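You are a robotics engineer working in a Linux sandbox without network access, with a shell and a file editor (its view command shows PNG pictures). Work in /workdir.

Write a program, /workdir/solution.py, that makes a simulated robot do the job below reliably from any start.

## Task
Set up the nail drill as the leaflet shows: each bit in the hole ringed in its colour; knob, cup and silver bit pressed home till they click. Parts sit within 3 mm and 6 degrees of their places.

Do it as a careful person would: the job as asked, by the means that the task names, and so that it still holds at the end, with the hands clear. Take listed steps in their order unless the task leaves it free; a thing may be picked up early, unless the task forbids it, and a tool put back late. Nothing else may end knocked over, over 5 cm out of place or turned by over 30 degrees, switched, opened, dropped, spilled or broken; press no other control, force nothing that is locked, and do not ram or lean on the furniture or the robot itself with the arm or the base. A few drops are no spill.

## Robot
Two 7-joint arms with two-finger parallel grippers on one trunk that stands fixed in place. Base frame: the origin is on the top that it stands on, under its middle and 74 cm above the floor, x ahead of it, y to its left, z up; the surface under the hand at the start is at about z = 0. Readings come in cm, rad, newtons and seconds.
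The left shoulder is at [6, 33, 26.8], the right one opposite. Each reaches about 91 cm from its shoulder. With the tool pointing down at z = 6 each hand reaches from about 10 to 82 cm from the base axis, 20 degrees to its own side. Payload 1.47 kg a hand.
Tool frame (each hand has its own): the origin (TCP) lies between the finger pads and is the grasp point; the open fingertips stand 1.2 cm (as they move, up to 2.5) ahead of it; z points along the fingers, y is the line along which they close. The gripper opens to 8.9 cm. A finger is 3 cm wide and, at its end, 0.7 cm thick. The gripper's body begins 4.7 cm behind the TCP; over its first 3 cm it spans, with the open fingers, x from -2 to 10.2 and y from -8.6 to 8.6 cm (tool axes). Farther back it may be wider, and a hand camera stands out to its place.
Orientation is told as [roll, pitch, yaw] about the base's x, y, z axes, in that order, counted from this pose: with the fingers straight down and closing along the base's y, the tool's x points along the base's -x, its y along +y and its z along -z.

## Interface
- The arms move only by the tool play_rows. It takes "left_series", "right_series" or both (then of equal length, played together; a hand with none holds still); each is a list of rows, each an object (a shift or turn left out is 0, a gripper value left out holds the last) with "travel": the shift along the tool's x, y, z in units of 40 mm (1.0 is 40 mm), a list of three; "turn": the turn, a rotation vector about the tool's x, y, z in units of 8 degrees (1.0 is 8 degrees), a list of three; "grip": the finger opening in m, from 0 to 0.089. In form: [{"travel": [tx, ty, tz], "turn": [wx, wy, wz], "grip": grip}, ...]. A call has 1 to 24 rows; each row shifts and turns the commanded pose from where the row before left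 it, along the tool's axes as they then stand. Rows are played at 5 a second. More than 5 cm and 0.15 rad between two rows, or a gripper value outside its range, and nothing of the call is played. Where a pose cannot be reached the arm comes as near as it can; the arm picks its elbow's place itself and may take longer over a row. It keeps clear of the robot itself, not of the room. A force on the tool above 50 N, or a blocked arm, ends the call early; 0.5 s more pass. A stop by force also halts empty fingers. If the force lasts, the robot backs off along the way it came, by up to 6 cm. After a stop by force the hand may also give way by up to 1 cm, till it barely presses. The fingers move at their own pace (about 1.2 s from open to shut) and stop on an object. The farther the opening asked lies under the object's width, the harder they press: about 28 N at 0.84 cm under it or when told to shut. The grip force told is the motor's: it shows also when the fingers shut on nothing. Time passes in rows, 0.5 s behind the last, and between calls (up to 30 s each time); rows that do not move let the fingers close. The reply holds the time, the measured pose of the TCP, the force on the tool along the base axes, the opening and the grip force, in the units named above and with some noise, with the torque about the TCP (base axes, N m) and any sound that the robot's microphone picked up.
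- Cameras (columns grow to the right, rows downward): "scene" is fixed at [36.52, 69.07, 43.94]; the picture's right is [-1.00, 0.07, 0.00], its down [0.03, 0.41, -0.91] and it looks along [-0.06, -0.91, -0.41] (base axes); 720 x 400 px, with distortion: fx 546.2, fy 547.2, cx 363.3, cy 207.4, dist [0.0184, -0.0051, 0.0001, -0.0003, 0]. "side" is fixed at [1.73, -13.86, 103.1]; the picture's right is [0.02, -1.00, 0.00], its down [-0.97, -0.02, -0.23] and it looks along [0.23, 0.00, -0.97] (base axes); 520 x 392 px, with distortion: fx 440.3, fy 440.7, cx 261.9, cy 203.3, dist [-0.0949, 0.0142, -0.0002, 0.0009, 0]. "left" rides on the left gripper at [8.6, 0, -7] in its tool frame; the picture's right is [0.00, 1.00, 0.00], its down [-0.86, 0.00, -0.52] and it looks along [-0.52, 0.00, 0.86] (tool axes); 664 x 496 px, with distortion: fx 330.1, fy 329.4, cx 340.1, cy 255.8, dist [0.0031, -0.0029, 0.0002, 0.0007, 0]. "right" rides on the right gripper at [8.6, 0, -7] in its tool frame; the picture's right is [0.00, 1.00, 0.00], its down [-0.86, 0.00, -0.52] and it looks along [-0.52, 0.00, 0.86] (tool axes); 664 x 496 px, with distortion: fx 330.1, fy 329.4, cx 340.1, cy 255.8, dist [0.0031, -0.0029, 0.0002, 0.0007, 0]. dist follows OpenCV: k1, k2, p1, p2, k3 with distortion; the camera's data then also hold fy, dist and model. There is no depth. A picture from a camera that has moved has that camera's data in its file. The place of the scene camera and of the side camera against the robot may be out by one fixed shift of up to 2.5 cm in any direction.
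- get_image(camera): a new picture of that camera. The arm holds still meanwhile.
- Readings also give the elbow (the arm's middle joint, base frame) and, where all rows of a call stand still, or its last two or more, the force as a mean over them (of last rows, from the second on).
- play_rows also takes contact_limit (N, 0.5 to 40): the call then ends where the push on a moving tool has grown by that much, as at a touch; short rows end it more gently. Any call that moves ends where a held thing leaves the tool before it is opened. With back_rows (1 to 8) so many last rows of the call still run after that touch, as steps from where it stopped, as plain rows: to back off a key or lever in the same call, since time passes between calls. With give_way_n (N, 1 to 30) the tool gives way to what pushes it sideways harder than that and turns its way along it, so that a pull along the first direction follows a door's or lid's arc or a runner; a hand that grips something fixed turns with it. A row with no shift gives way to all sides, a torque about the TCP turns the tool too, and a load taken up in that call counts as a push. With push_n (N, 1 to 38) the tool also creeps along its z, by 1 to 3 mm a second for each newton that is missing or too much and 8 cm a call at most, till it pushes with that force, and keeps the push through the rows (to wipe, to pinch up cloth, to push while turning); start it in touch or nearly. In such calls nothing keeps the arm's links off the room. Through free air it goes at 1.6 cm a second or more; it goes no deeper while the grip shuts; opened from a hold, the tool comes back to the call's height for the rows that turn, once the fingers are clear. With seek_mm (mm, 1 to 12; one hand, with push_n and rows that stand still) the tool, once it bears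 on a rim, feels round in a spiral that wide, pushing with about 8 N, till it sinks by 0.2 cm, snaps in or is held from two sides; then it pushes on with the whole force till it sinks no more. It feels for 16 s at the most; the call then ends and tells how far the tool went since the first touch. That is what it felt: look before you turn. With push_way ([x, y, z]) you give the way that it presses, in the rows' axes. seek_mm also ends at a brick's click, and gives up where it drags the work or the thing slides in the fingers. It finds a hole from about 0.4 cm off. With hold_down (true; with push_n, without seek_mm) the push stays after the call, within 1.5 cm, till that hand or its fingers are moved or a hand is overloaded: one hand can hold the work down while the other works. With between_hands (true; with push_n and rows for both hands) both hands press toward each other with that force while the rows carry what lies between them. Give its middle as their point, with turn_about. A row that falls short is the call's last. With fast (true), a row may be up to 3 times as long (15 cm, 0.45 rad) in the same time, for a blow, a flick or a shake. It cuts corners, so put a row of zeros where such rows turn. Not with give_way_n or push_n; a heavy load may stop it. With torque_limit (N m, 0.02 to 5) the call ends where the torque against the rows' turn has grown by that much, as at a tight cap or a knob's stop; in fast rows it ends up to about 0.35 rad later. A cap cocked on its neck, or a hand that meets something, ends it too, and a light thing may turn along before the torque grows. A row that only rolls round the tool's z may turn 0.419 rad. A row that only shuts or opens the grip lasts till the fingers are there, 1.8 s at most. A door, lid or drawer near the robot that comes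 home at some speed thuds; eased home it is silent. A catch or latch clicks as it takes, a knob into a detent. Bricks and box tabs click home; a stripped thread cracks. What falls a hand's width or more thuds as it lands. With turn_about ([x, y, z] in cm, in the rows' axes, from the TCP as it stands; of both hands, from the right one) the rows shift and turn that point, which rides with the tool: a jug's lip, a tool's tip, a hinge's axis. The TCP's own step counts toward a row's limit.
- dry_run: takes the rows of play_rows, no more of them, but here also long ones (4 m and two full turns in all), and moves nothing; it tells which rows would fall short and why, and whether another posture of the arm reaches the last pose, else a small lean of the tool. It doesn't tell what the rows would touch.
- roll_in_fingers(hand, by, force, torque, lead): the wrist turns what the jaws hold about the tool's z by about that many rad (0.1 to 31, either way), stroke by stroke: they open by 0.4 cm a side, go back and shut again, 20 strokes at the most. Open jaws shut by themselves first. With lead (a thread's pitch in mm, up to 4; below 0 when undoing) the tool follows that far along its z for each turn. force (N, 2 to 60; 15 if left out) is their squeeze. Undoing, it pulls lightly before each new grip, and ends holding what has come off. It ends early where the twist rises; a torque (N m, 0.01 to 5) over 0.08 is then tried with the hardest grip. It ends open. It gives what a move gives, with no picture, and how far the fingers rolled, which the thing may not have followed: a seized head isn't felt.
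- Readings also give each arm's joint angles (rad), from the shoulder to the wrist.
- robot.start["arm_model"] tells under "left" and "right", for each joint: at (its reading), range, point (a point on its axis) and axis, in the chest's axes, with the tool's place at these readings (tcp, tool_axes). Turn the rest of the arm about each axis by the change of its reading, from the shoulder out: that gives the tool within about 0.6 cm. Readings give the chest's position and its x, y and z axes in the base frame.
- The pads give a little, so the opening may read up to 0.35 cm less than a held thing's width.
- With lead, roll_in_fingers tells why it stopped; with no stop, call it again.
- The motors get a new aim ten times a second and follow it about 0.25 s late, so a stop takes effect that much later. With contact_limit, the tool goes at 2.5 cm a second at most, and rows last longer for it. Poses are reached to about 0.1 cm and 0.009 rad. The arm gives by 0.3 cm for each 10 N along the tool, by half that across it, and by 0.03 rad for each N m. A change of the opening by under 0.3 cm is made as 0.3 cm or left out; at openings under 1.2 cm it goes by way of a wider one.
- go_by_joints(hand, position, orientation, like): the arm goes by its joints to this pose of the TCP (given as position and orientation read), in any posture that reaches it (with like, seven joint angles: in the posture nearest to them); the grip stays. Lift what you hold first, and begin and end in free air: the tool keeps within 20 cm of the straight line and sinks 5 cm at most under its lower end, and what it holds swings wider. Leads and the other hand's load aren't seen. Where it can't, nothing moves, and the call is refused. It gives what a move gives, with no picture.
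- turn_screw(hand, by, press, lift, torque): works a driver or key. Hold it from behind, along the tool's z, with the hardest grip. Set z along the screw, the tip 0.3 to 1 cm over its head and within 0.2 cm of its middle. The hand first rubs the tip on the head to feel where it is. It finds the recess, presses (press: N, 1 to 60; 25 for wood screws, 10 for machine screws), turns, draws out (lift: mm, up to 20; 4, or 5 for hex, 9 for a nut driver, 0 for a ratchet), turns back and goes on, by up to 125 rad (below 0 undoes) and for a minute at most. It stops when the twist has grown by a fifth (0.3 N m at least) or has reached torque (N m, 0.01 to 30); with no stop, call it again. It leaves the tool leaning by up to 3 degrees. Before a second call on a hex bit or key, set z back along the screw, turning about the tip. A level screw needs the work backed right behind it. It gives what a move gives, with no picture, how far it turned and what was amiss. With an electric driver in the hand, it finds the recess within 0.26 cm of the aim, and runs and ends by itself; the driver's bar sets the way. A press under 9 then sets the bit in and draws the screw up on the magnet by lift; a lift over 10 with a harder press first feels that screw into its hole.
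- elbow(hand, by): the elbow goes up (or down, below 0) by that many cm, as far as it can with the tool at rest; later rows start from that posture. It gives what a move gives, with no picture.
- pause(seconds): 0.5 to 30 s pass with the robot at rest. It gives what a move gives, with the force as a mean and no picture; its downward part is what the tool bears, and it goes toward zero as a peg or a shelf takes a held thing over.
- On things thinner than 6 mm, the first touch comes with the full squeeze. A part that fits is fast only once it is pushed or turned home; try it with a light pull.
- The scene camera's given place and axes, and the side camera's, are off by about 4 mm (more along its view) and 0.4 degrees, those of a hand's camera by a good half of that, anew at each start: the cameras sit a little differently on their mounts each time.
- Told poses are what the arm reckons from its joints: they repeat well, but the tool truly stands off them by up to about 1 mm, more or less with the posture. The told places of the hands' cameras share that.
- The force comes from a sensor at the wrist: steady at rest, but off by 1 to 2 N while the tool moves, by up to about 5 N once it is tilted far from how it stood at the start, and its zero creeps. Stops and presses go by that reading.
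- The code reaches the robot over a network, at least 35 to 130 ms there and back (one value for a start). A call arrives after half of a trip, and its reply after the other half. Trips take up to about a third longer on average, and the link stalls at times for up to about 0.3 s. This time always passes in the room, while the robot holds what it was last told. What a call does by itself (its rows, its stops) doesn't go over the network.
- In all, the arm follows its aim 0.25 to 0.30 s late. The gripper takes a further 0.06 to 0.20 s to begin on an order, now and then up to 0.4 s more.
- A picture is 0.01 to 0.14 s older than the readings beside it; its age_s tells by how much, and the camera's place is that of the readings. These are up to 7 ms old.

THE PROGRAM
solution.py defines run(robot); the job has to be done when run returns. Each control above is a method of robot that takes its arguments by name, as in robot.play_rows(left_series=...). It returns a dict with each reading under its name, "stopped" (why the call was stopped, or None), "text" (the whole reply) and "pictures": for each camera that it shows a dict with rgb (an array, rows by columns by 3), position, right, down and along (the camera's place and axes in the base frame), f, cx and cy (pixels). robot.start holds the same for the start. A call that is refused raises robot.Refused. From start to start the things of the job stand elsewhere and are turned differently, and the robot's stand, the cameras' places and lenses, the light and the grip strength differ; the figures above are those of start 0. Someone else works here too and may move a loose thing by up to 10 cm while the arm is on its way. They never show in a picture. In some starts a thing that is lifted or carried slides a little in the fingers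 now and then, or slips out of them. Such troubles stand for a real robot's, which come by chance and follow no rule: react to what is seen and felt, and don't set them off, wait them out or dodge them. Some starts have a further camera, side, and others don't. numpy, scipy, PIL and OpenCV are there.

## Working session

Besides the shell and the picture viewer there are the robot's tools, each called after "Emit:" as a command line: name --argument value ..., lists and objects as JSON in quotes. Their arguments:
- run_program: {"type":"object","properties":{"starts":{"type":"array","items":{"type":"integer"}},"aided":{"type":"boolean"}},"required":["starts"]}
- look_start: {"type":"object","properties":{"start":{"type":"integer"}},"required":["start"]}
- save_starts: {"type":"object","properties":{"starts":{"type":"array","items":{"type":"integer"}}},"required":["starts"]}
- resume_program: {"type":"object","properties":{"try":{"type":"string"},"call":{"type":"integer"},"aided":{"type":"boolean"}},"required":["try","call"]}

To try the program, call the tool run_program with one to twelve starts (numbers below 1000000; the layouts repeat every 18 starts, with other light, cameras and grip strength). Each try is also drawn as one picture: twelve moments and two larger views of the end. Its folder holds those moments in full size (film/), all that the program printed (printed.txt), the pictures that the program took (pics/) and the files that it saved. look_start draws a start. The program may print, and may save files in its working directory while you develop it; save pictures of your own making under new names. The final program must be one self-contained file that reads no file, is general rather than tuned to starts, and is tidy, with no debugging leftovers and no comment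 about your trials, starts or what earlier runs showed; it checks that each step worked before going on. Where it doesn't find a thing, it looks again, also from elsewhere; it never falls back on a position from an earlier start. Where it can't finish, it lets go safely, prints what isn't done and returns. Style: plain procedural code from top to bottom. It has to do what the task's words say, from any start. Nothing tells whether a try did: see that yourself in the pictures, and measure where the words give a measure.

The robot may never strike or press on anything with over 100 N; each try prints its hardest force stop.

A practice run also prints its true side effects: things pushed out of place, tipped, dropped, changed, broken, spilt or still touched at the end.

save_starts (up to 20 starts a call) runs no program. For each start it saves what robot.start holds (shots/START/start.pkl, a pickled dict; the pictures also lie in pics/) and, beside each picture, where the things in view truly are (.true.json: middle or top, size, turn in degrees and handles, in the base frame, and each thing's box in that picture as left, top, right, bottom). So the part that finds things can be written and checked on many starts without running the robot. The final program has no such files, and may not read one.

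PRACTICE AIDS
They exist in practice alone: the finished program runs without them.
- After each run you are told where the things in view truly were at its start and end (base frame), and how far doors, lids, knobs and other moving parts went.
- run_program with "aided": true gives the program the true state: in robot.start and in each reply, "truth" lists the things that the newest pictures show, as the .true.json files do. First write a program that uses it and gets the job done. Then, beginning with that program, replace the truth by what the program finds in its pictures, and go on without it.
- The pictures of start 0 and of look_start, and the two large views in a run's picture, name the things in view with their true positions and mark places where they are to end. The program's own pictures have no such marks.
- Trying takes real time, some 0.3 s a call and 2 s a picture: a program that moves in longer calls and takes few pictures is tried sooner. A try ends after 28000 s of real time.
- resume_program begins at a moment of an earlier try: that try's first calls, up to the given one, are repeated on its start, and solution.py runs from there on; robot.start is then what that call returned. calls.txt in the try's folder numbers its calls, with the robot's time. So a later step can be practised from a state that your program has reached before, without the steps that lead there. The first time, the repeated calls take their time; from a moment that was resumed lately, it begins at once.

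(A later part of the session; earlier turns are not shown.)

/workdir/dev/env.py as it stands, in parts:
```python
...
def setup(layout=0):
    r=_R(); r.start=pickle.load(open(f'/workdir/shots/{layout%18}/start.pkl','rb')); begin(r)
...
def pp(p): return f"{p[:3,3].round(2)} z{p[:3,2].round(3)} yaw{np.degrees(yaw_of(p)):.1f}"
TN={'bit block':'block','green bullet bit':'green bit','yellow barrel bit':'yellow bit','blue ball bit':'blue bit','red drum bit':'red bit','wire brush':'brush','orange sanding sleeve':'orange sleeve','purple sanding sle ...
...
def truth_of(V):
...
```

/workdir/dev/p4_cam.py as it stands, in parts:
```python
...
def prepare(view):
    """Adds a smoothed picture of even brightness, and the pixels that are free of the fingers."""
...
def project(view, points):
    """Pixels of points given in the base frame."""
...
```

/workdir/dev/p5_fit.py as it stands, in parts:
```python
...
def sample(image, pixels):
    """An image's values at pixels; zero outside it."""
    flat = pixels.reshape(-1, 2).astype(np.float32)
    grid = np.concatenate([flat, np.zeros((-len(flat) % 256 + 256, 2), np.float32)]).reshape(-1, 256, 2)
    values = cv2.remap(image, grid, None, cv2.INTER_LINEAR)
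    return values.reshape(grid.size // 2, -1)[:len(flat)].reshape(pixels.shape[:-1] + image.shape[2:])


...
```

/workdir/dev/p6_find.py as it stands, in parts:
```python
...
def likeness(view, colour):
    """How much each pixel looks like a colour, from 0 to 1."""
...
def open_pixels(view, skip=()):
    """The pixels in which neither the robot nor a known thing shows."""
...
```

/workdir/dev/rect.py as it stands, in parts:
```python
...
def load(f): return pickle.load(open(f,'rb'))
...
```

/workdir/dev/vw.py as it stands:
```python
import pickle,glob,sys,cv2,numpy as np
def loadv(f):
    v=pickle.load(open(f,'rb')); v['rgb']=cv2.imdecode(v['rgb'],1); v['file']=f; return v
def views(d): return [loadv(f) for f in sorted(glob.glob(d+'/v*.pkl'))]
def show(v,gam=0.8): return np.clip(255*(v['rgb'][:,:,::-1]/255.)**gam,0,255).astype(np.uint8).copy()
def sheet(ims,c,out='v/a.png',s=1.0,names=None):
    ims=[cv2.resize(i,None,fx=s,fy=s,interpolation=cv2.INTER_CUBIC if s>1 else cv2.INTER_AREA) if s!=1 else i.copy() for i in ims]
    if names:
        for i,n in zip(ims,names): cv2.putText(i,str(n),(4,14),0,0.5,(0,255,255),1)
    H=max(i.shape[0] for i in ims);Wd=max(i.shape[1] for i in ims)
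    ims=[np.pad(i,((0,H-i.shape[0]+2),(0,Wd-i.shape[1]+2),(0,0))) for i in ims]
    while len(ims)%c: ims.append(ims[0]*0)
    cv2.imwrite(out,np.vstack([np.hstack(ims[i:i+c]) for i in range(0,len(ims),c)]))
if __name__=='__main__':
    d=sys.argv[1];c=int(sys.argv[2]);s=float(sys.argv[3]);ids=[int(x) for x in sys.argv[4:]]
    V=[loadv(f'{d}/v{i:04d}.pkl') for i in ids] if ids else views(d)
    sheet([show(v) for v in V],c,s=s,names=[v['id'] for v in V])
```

View /workdir/v/a.png

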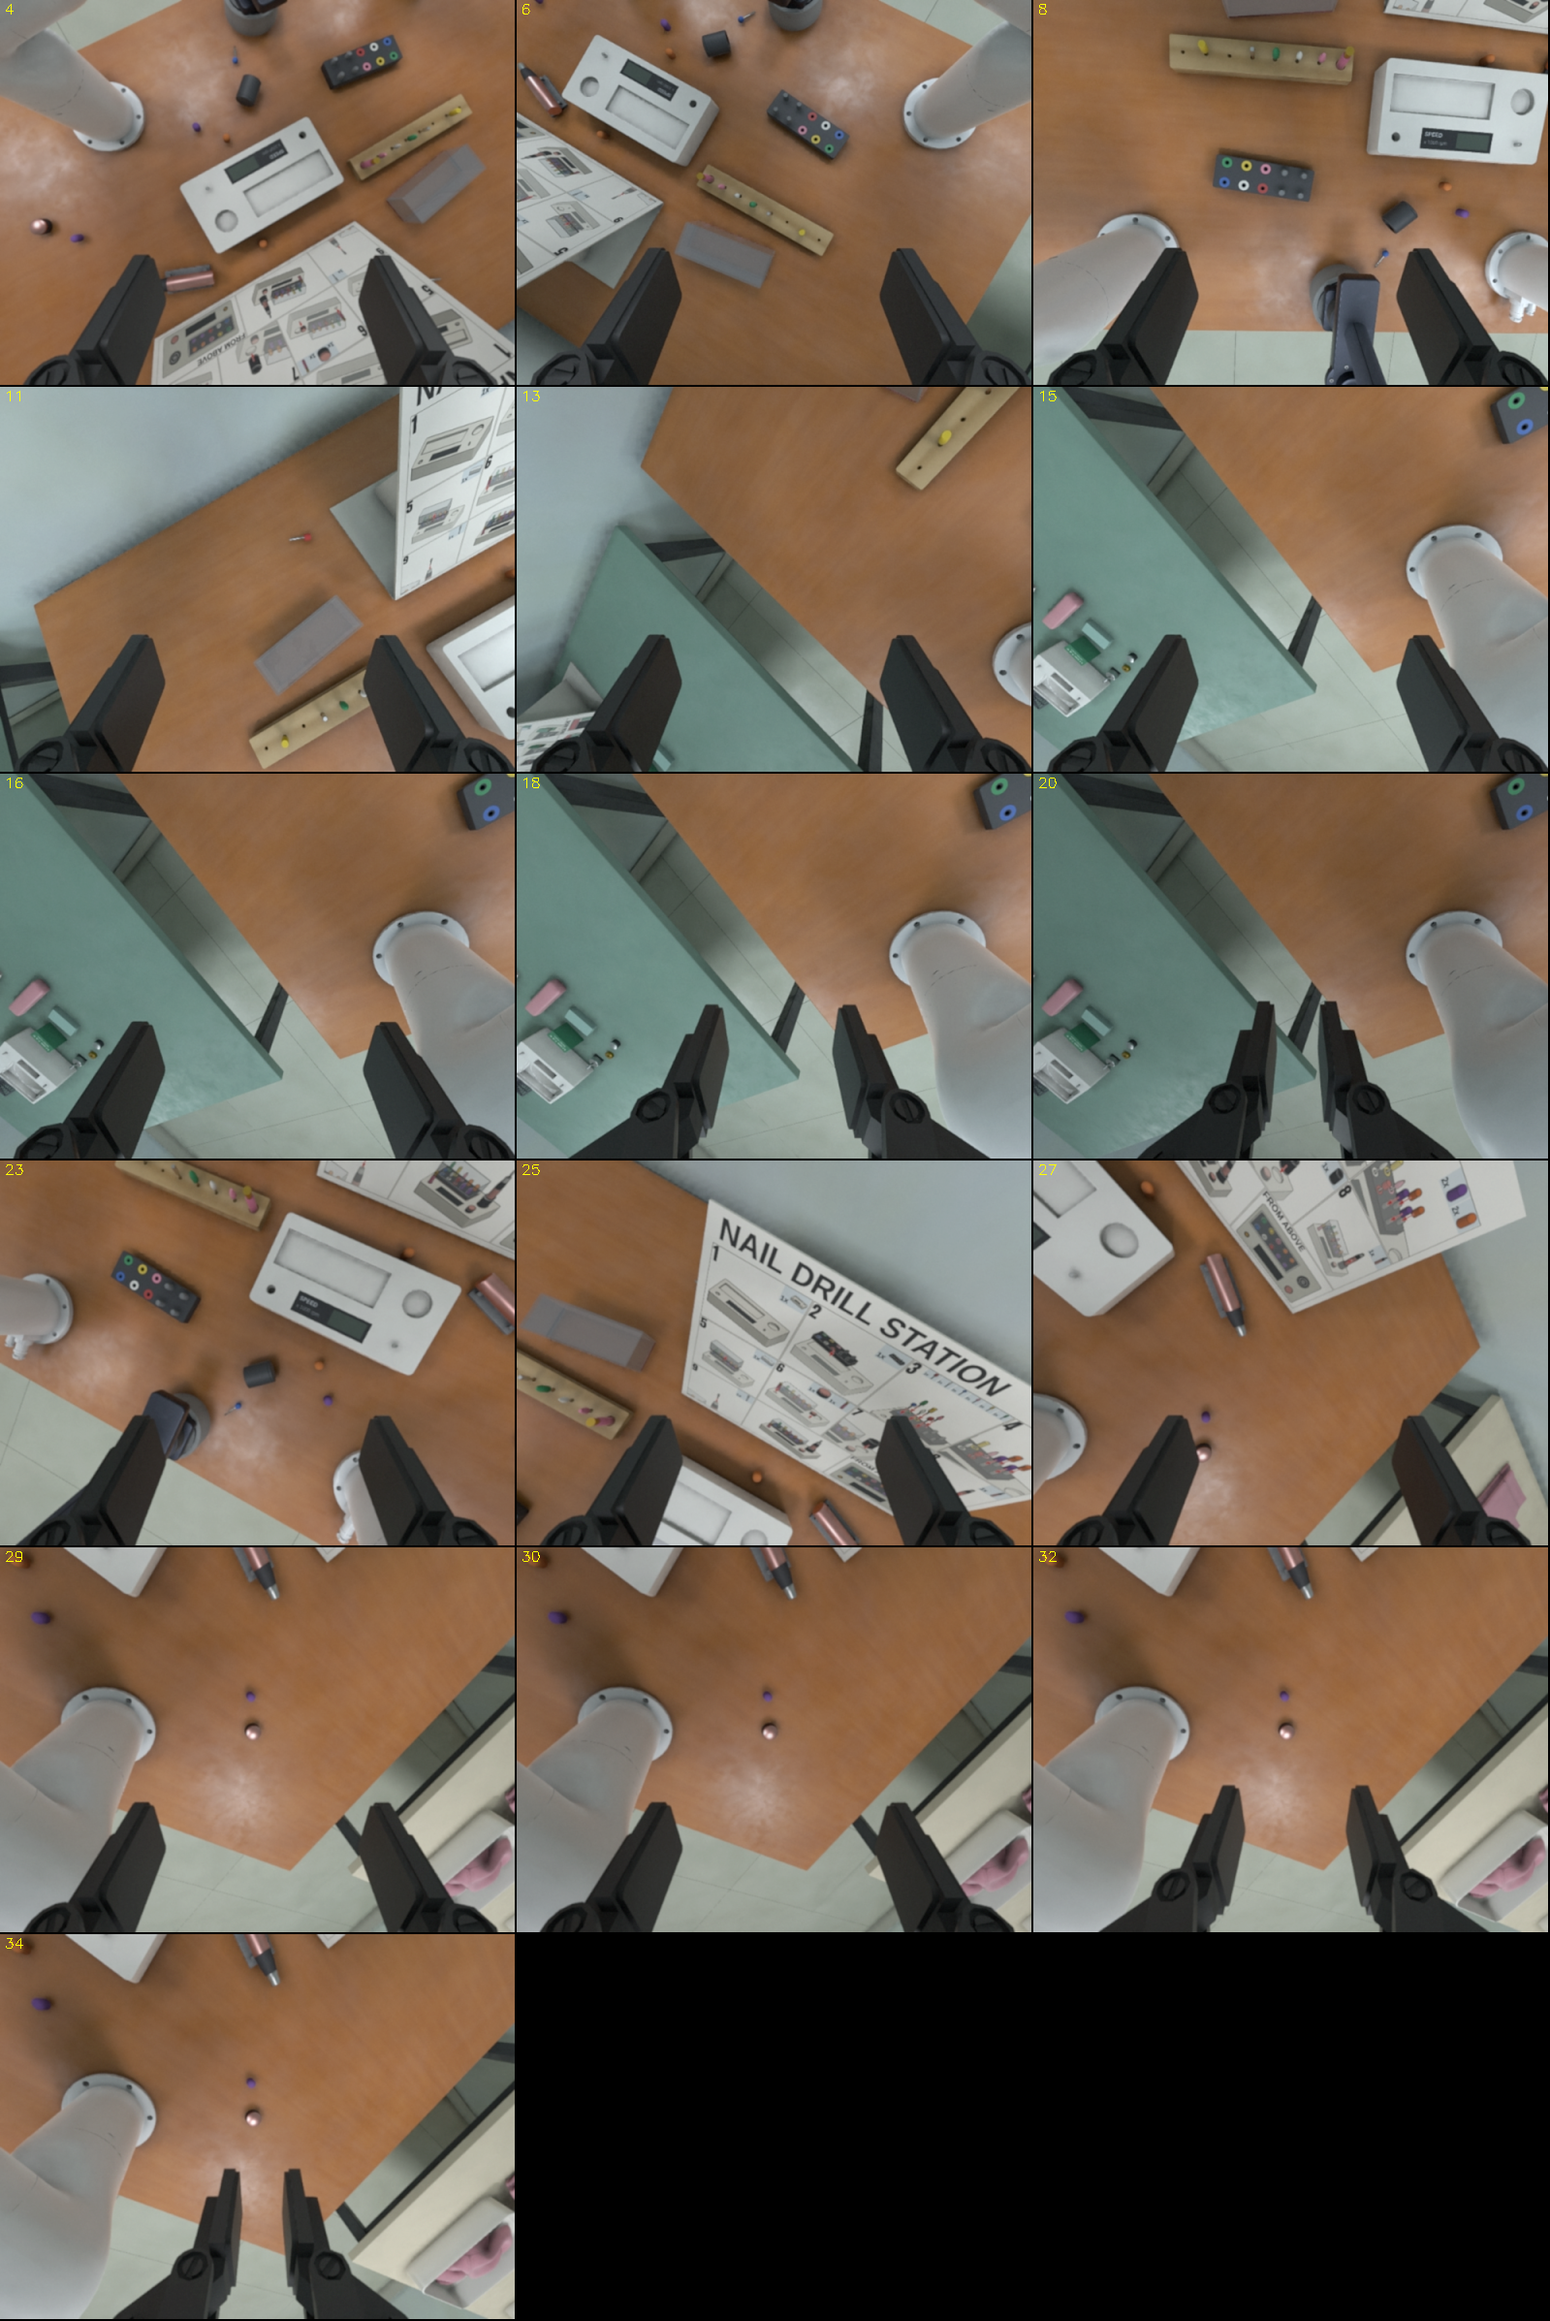

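```bash
cd /workdir && cat > dev/t7.py <<'E'
from env import *
for d in sorted(glob.glob('runs/00[78]*')):
    V=views(d);T=truth_of(V)
    out=[d[-2:]]
    names=sorted(set(x['name'] for v in V for x in v.get('truth') or []))
    print(d[-7:],len(T),[n for n in ('leaflet','rack','rest','base') if n in T])
    for n in ('leaflet','rack','rest','handpiece'):
        if n in T: print('   ',n,pp(T[n]))
print(names)
E
python dev/t7.py; ls runs/008_start19; cat runs/008_start19/printed.txt | head -50
```

```text
_start0 16 []
    handpiece [ 40.35 -30.5    1.8 ] z[-0.358 -0.934  0.   ] yaw-21.0
start12 16 []
    handpiece [79.    8.11  1.8 ] z[ 0.999 -0.035  0.   ] yaw88.0
start19 17 []
    handpiece [ 40.6 -40.9   1.8] z[-0.017 -1.     0.   ] yaw-1.0
start20 18 ['rack']
    rack [33.3 53.3  0. ] z[0. 0. 1.] yaw-93.0
    handpiece [40.96  5.04  1.8 ] z[ 0.139 -0.99   0.   ] yaw8.0
start21 16 []
    handpiece [31.92  4.18  1.8 ] z[-0.087 -0.996  0.   ] yaw-5.0
start22 16 []
    handpiece [ 35.47 -37.21   1.8 ] z[ 0.438 -0.899  0.   ] yaw26.0
start23 18 ['rack']
    rack [35.  33.9  0. ] z[0. 0. 1.] yaw-83.0
    handpiece [ 33.9 -16.    1.8] z[ 0.5   -0.866  0.   ] yaw30.0
start24 17 []
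    handpiece [ 31.64 -35.91   1.8 ] z[-0.191 -0.982  0.   ] yaw-11.0
start25 19 ['leaflet', 'rack', 'rest']
    leaflet [ 53.45 -17.53   0.05] z[0. 0. 1.] yaw-91.0
    rack [34.6 22.3  0. ] z[0. 0. 1.] yaw-93.0
    rest [ 44.9 -21.7   0. ] z[0. 0. 1.] yaw-93.0
    handpiece [ 45.01 -17.1    1.8 ] z[-0.035 -0.999  0.   ] yaw-2.0
start26 17 []
    handpiece [ 46.93 -35.34   1.8 ] z[-0.122 -0.993  0.   ] yaw-7.0
start27 19 ['leaflet', 'rest']
    leaflet [ 51.42 -19.68   0.05] z[0. 0. 1.] yaw-83.0
    rest [ 34.2 -35.4   0. ] z[0. 0. 1.] yaw-83.0
    handpiece [ 33.67 -30.84   1.8 ] z[ 0.122 -0.993  0.   ] yaw7.0
start28 16 []
    handpiece [ 38.05 -27.98   1.8 ] z[ 0.242 -0.97   0.   ] yaw14.0
start29 18 ['rack', 'rest']
    rack [34.5 25.   0. ] z[0. 0. 1.] yaw-90.0
    rest [ 44.1 -16.5   0. ] z[0. 0. 1.] yaw-97.0
    handpiece [ 44.73 -11.94   1.8 ] z[-0.122 -0.993  0.   ] yaw-7.0
start31 16 []
    handpiece [ 31.83 -29.01   1.8 ] z[-0.438 -0.899  0.   ] yaw-26.0
['bit block', 'blue ball bit', 'charging cup', 'clear hood', 'drill handpiece', 'green bullet bit', 'orange sanding sleeve', 'pink cone bit', 'purple sanding sleeve', 'red drum bit', 'speed knob', 'white flame bit', 'wire brush', 'yellow barrel bit']
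calls.txt
film
film.png
log.txt
pics
printed.txt
solution.py
v0004.pkl
v0006.pkl
v0008.pkl
v0010.pkl
v0013.pkl
v0015.pkl
v0017.pkl
v0019.pkl
v0022.pkl
v0024.pkl
v0026.pkl
v0028.pkl
v0030.pkl
v0032.pkl
```

```bash
cd /workdir && cat > dev/t7.py <<'E'
from env import *
for s in range(18):
    N={}
    for f in glob.glob(f'shots/{s}/pics/*.true.json'):
        for x in json.load(open(f))['things']: N.setdefault(x['name'],x)
    print(s,[(k,N[k]['centre'],N[k]['yaw'],N[k]['size']) for k in N if k not in TN or TN[k] in('leaflet','rest')])
E
python dev/t7.py; python dev/t6.py 0 14
```

```text
0 []
1 []
2 [('handpiece rest', [41.6, 0.5, 0.7], -82.0, [8.0, 4.0, 1.3])]
3 []
4 []
5 []
6 []
7 []
8 []
9 []
10 []
11 []
12 []
13 []
14 []
15 []
16 []
17 []
t0 11s base 0.75, leaf 0.36, rack 0.42, bloc 0.43, hand 0.56, hood 0.70, cup 0.79, knob 0.55, purp 0.67, purp 0.69, oran 0.51, oran 0.43, red  0.45, blue 0.54
12 15s base 0.42, leaf 0.34, rack 0.51, bloc 0.45, hand 0.52, hood 0.55, cup 0.69, knob 0.75, purp 0.74, purp 0.39 ERR48.4, oran 0.36 ERR0.7, orange sleeve 2 MISSING, red  0.64, blue 0.53
19 13s base 0.74, leaf 0.40, rack 0.64, bloc 0.35, hand 0.47, hood 0.76, cup 0.77, knob 0.65 ERR0.8, purp 0.78, purp 0.72, oran 0.61, oran 0.70, red  0.66, blue 0.59
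20 12s base 0.78, leaf 0.39, rack 0.52, bloc 0.42, hand 0.52, hood 0.81, cup 0.68, knob 0.81, purp 0.73, purp 0.72, oran 0.60, oran 0.42, red  0.57, blue 0.56
21 11s base 0.74, leaf 0.49, rack 0.50, bloc 0.40, hand 0.54, hood 0.66, cup 0.69, knob 0.66, purp 0.78, purp 0.75, oran 0.65, oran 0.61, red  0.65, blue 0.42 ERR1.5
22 16s base 0.79, leaf 0.44, rack 0.63, bloc 0.50, hand 0.33 ERR2.4, hood 0.59, cup 0.82, knob 0.79, purp 0.74, purple sleeve 2 MISSING, oran 0.60, orange sleeve 2 MISSING, red  0.57, blue bit MISSING
23 18s base 0.37, leaf 0.39, rack 0.52 ERR2.0, bloc 0.41, hand 0.57, hood 0.61, cup 0.83, knob 0.76, purp 0.82, purple sleeve 2 MISSING, oran 0.73, oran 0.54, red  0.57, blue bit MISSING
24 13s base 0.40, leaf 0.39, rack 0.60, bloc 0.36, hand 0.36 ERR2.6, hood 0.69, cup 0.35 ERR64.7, knob 0.59, purp 0.54, purp 0.48, oran 0.42, oran 0.51, red  0.55, blue 0.56
25 9s base 0.77, leaf 0.47 ERR72.5, rack 0.50, bloc 0.39, hand 0.53, hood 0.65, cup 0.66, knob 0.75, purp 0.65, purp 0.64, oran 0.51, oran 0.46, red  0.51, blue 0.54
26 17s base 0.68, leaf 0.41, rack 0.43, block MISSING, hand 0.40, hood 0.67, cup 0.50, knob 0.43, purp 0.75, purp 0.49, oran 0.35, oran 0.40 ERR1.3, red bit MISSING, blue 0.34
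27 11s base 0.75, leaf 0.38 ERR57.4, rack 0.67, bloc 0.52, hand 0.56, hood 0.34 ERR1.8, cup 0.45, knob 0.44, purp 0.64, purp 0.63, oran 0.62, oran 0.52, red  0.53, blue 0.41
28 11s base 0.36, leaf 0.39, rack 0.60, bloc 0.49, hand 0.58, hood 0.63, cup MISSING, knob 0.64, purp 0.74, purp 0.41 ERR47.2, oran 0.67, oran 0.58, red  0.49, blue 0.58
29 10s base 0.67, leaf 0.41, rack 0.43, bloc 0.36, hand 0.49, hood 0.37, cup 0.46, knob 0.56, purp 0.74, purp 0.73, oran 0.43, oran 0.46 ERR1.2, red  0.44, blue 0.40
31 12s base 0.35, leaf 0.42, rack 0.59, bloc 0.39, hand 0.57, hood 0.67, cup 0.38 ERR63.0, knob 0.84, purp 0.80, purp 0.79, oran 0.61, oran 0.43, red  0.43 ERR1.6, blue 0.47
```

```bash
cd /workdir && cat > dev/t8.py <<'E'
from env import *
ims=[];names=[]
G=np.dstack(np.meshgrid(np.arange(110,-25,-0.5),np.arange(85,-85,-0.5),[0.0],indexing='ij')).reshape(270,340,3)
for d in sorted(glob.glob('runs/00[78]*')):
    setup(int(d.split('start')[1]))
    V=[prepare(v) for v in views(d) if v['width']>8]
    im=np.zeros((270,340,3));best=np.zeros((270,340))
    for v in V:
        px=project(v,G);u=sample(open_pixels(v),px)>0.99
        z=(G-v['camera'][:3,3])@v['camera'][:3,2]
        q=u*(z>1)*(48/np.linalg.norm(G-v['camera'][:3,3],axis=2))*(0.5+sample(likeness(v,'table'),px))
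        c=sample(show(v).astype(np.float32),px)
        im[q>best]=c[q>best];best=np.maximum(best,q)
    im=im.astype(np.uint8)
    for x in (0,50,70): im[int((110-x)*2),::4]=(0,255,0)
    for y in (-50,0,50): im[::4,int((85-y)*2)]=(0,255,0)
    ims.append(im);names.append(d[-2:])
sheet(ims,4,names=names,s=1.15)
E
python dev/t8.py
```

```text
(no output)
```

View /workdir/v/a.png

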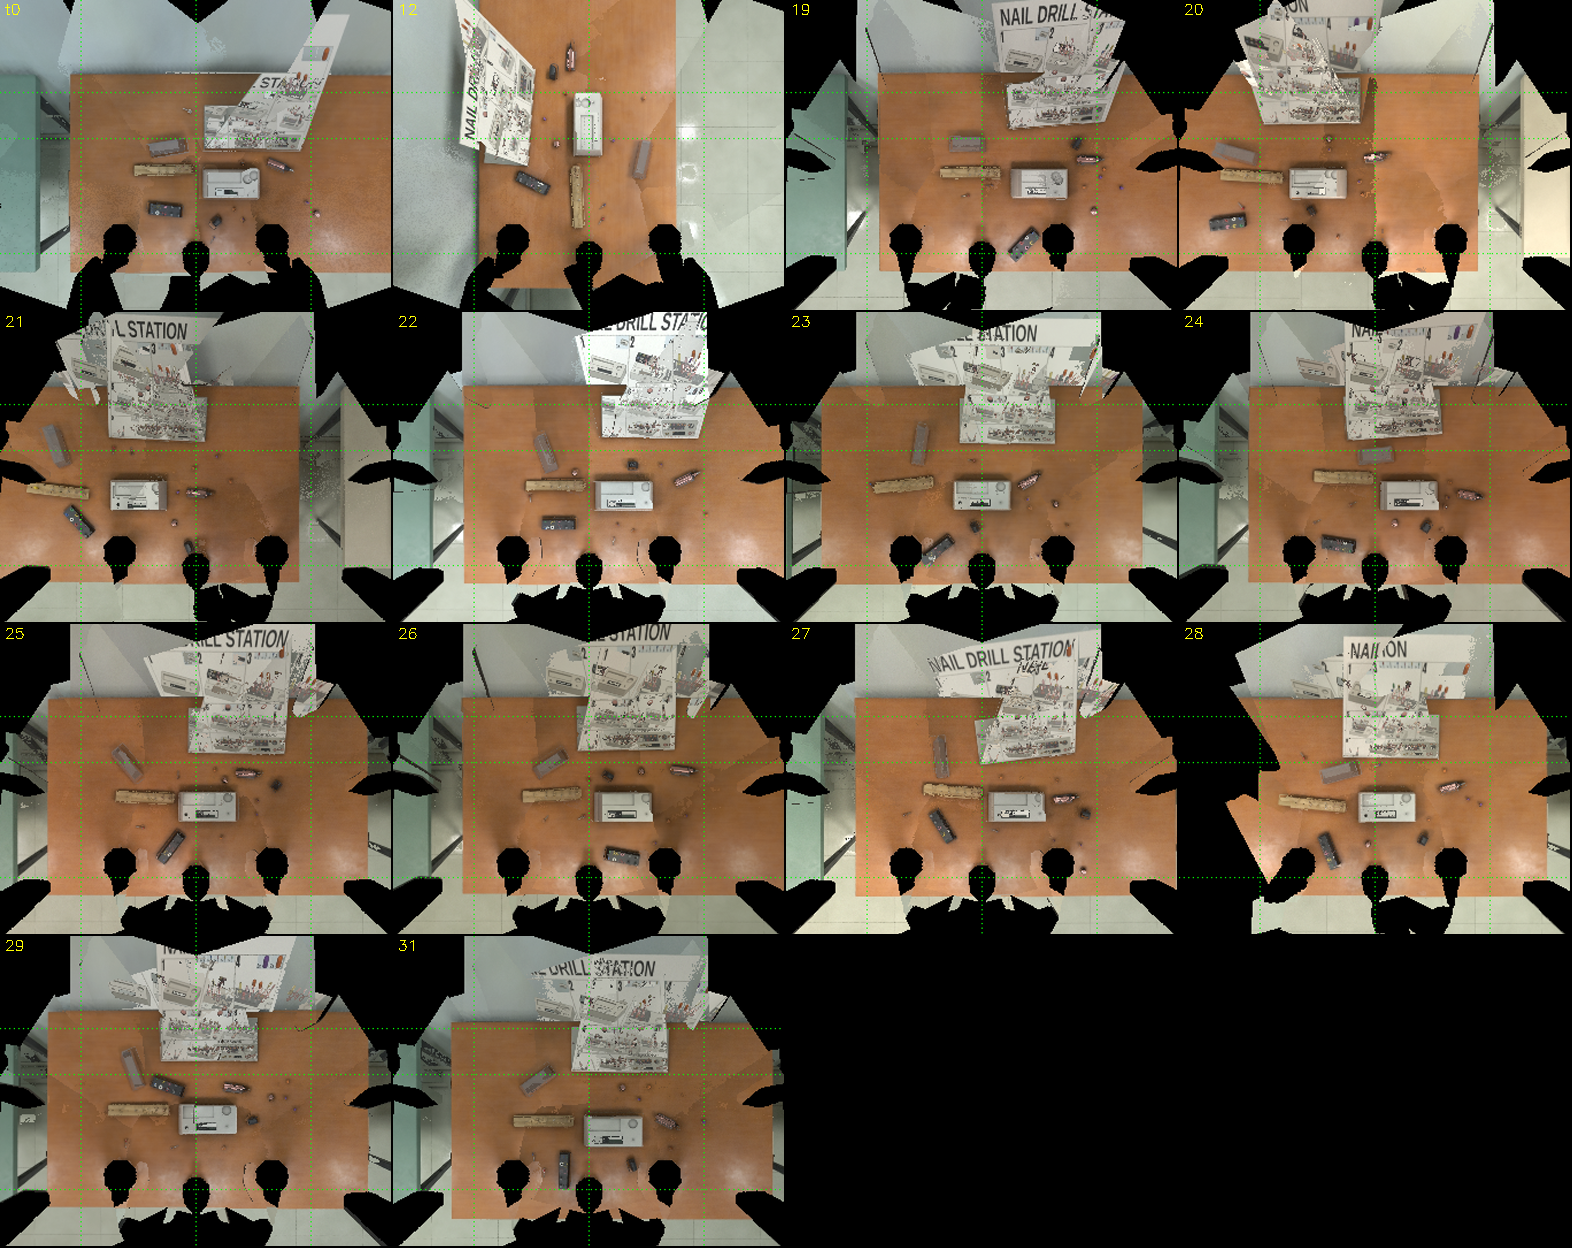

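```bash
cd /workdir && cat > dev/t9.py <<'E'
from env import *
ims=[];names=[]
for n in ['hp_a','hp_b','hp_c','hp_top','knob_a','cup_a','cup_b','sleeve_a','hood_a','rack_a','base_a','base_c']:
    p=pickle.load(open(f'runs/004_start0/{n}.pkl','rb'))
    im=show(p,0.7)
    ims.append(cv2.resize(im[100:360,170:510],None,fx=1.5,fy=1.5,interpolation=cv2.INTER_CUBIC));names.append(n)
sheet(ims,3,names=names)
E
python dev/t9.py
```

```text
(no output)
```

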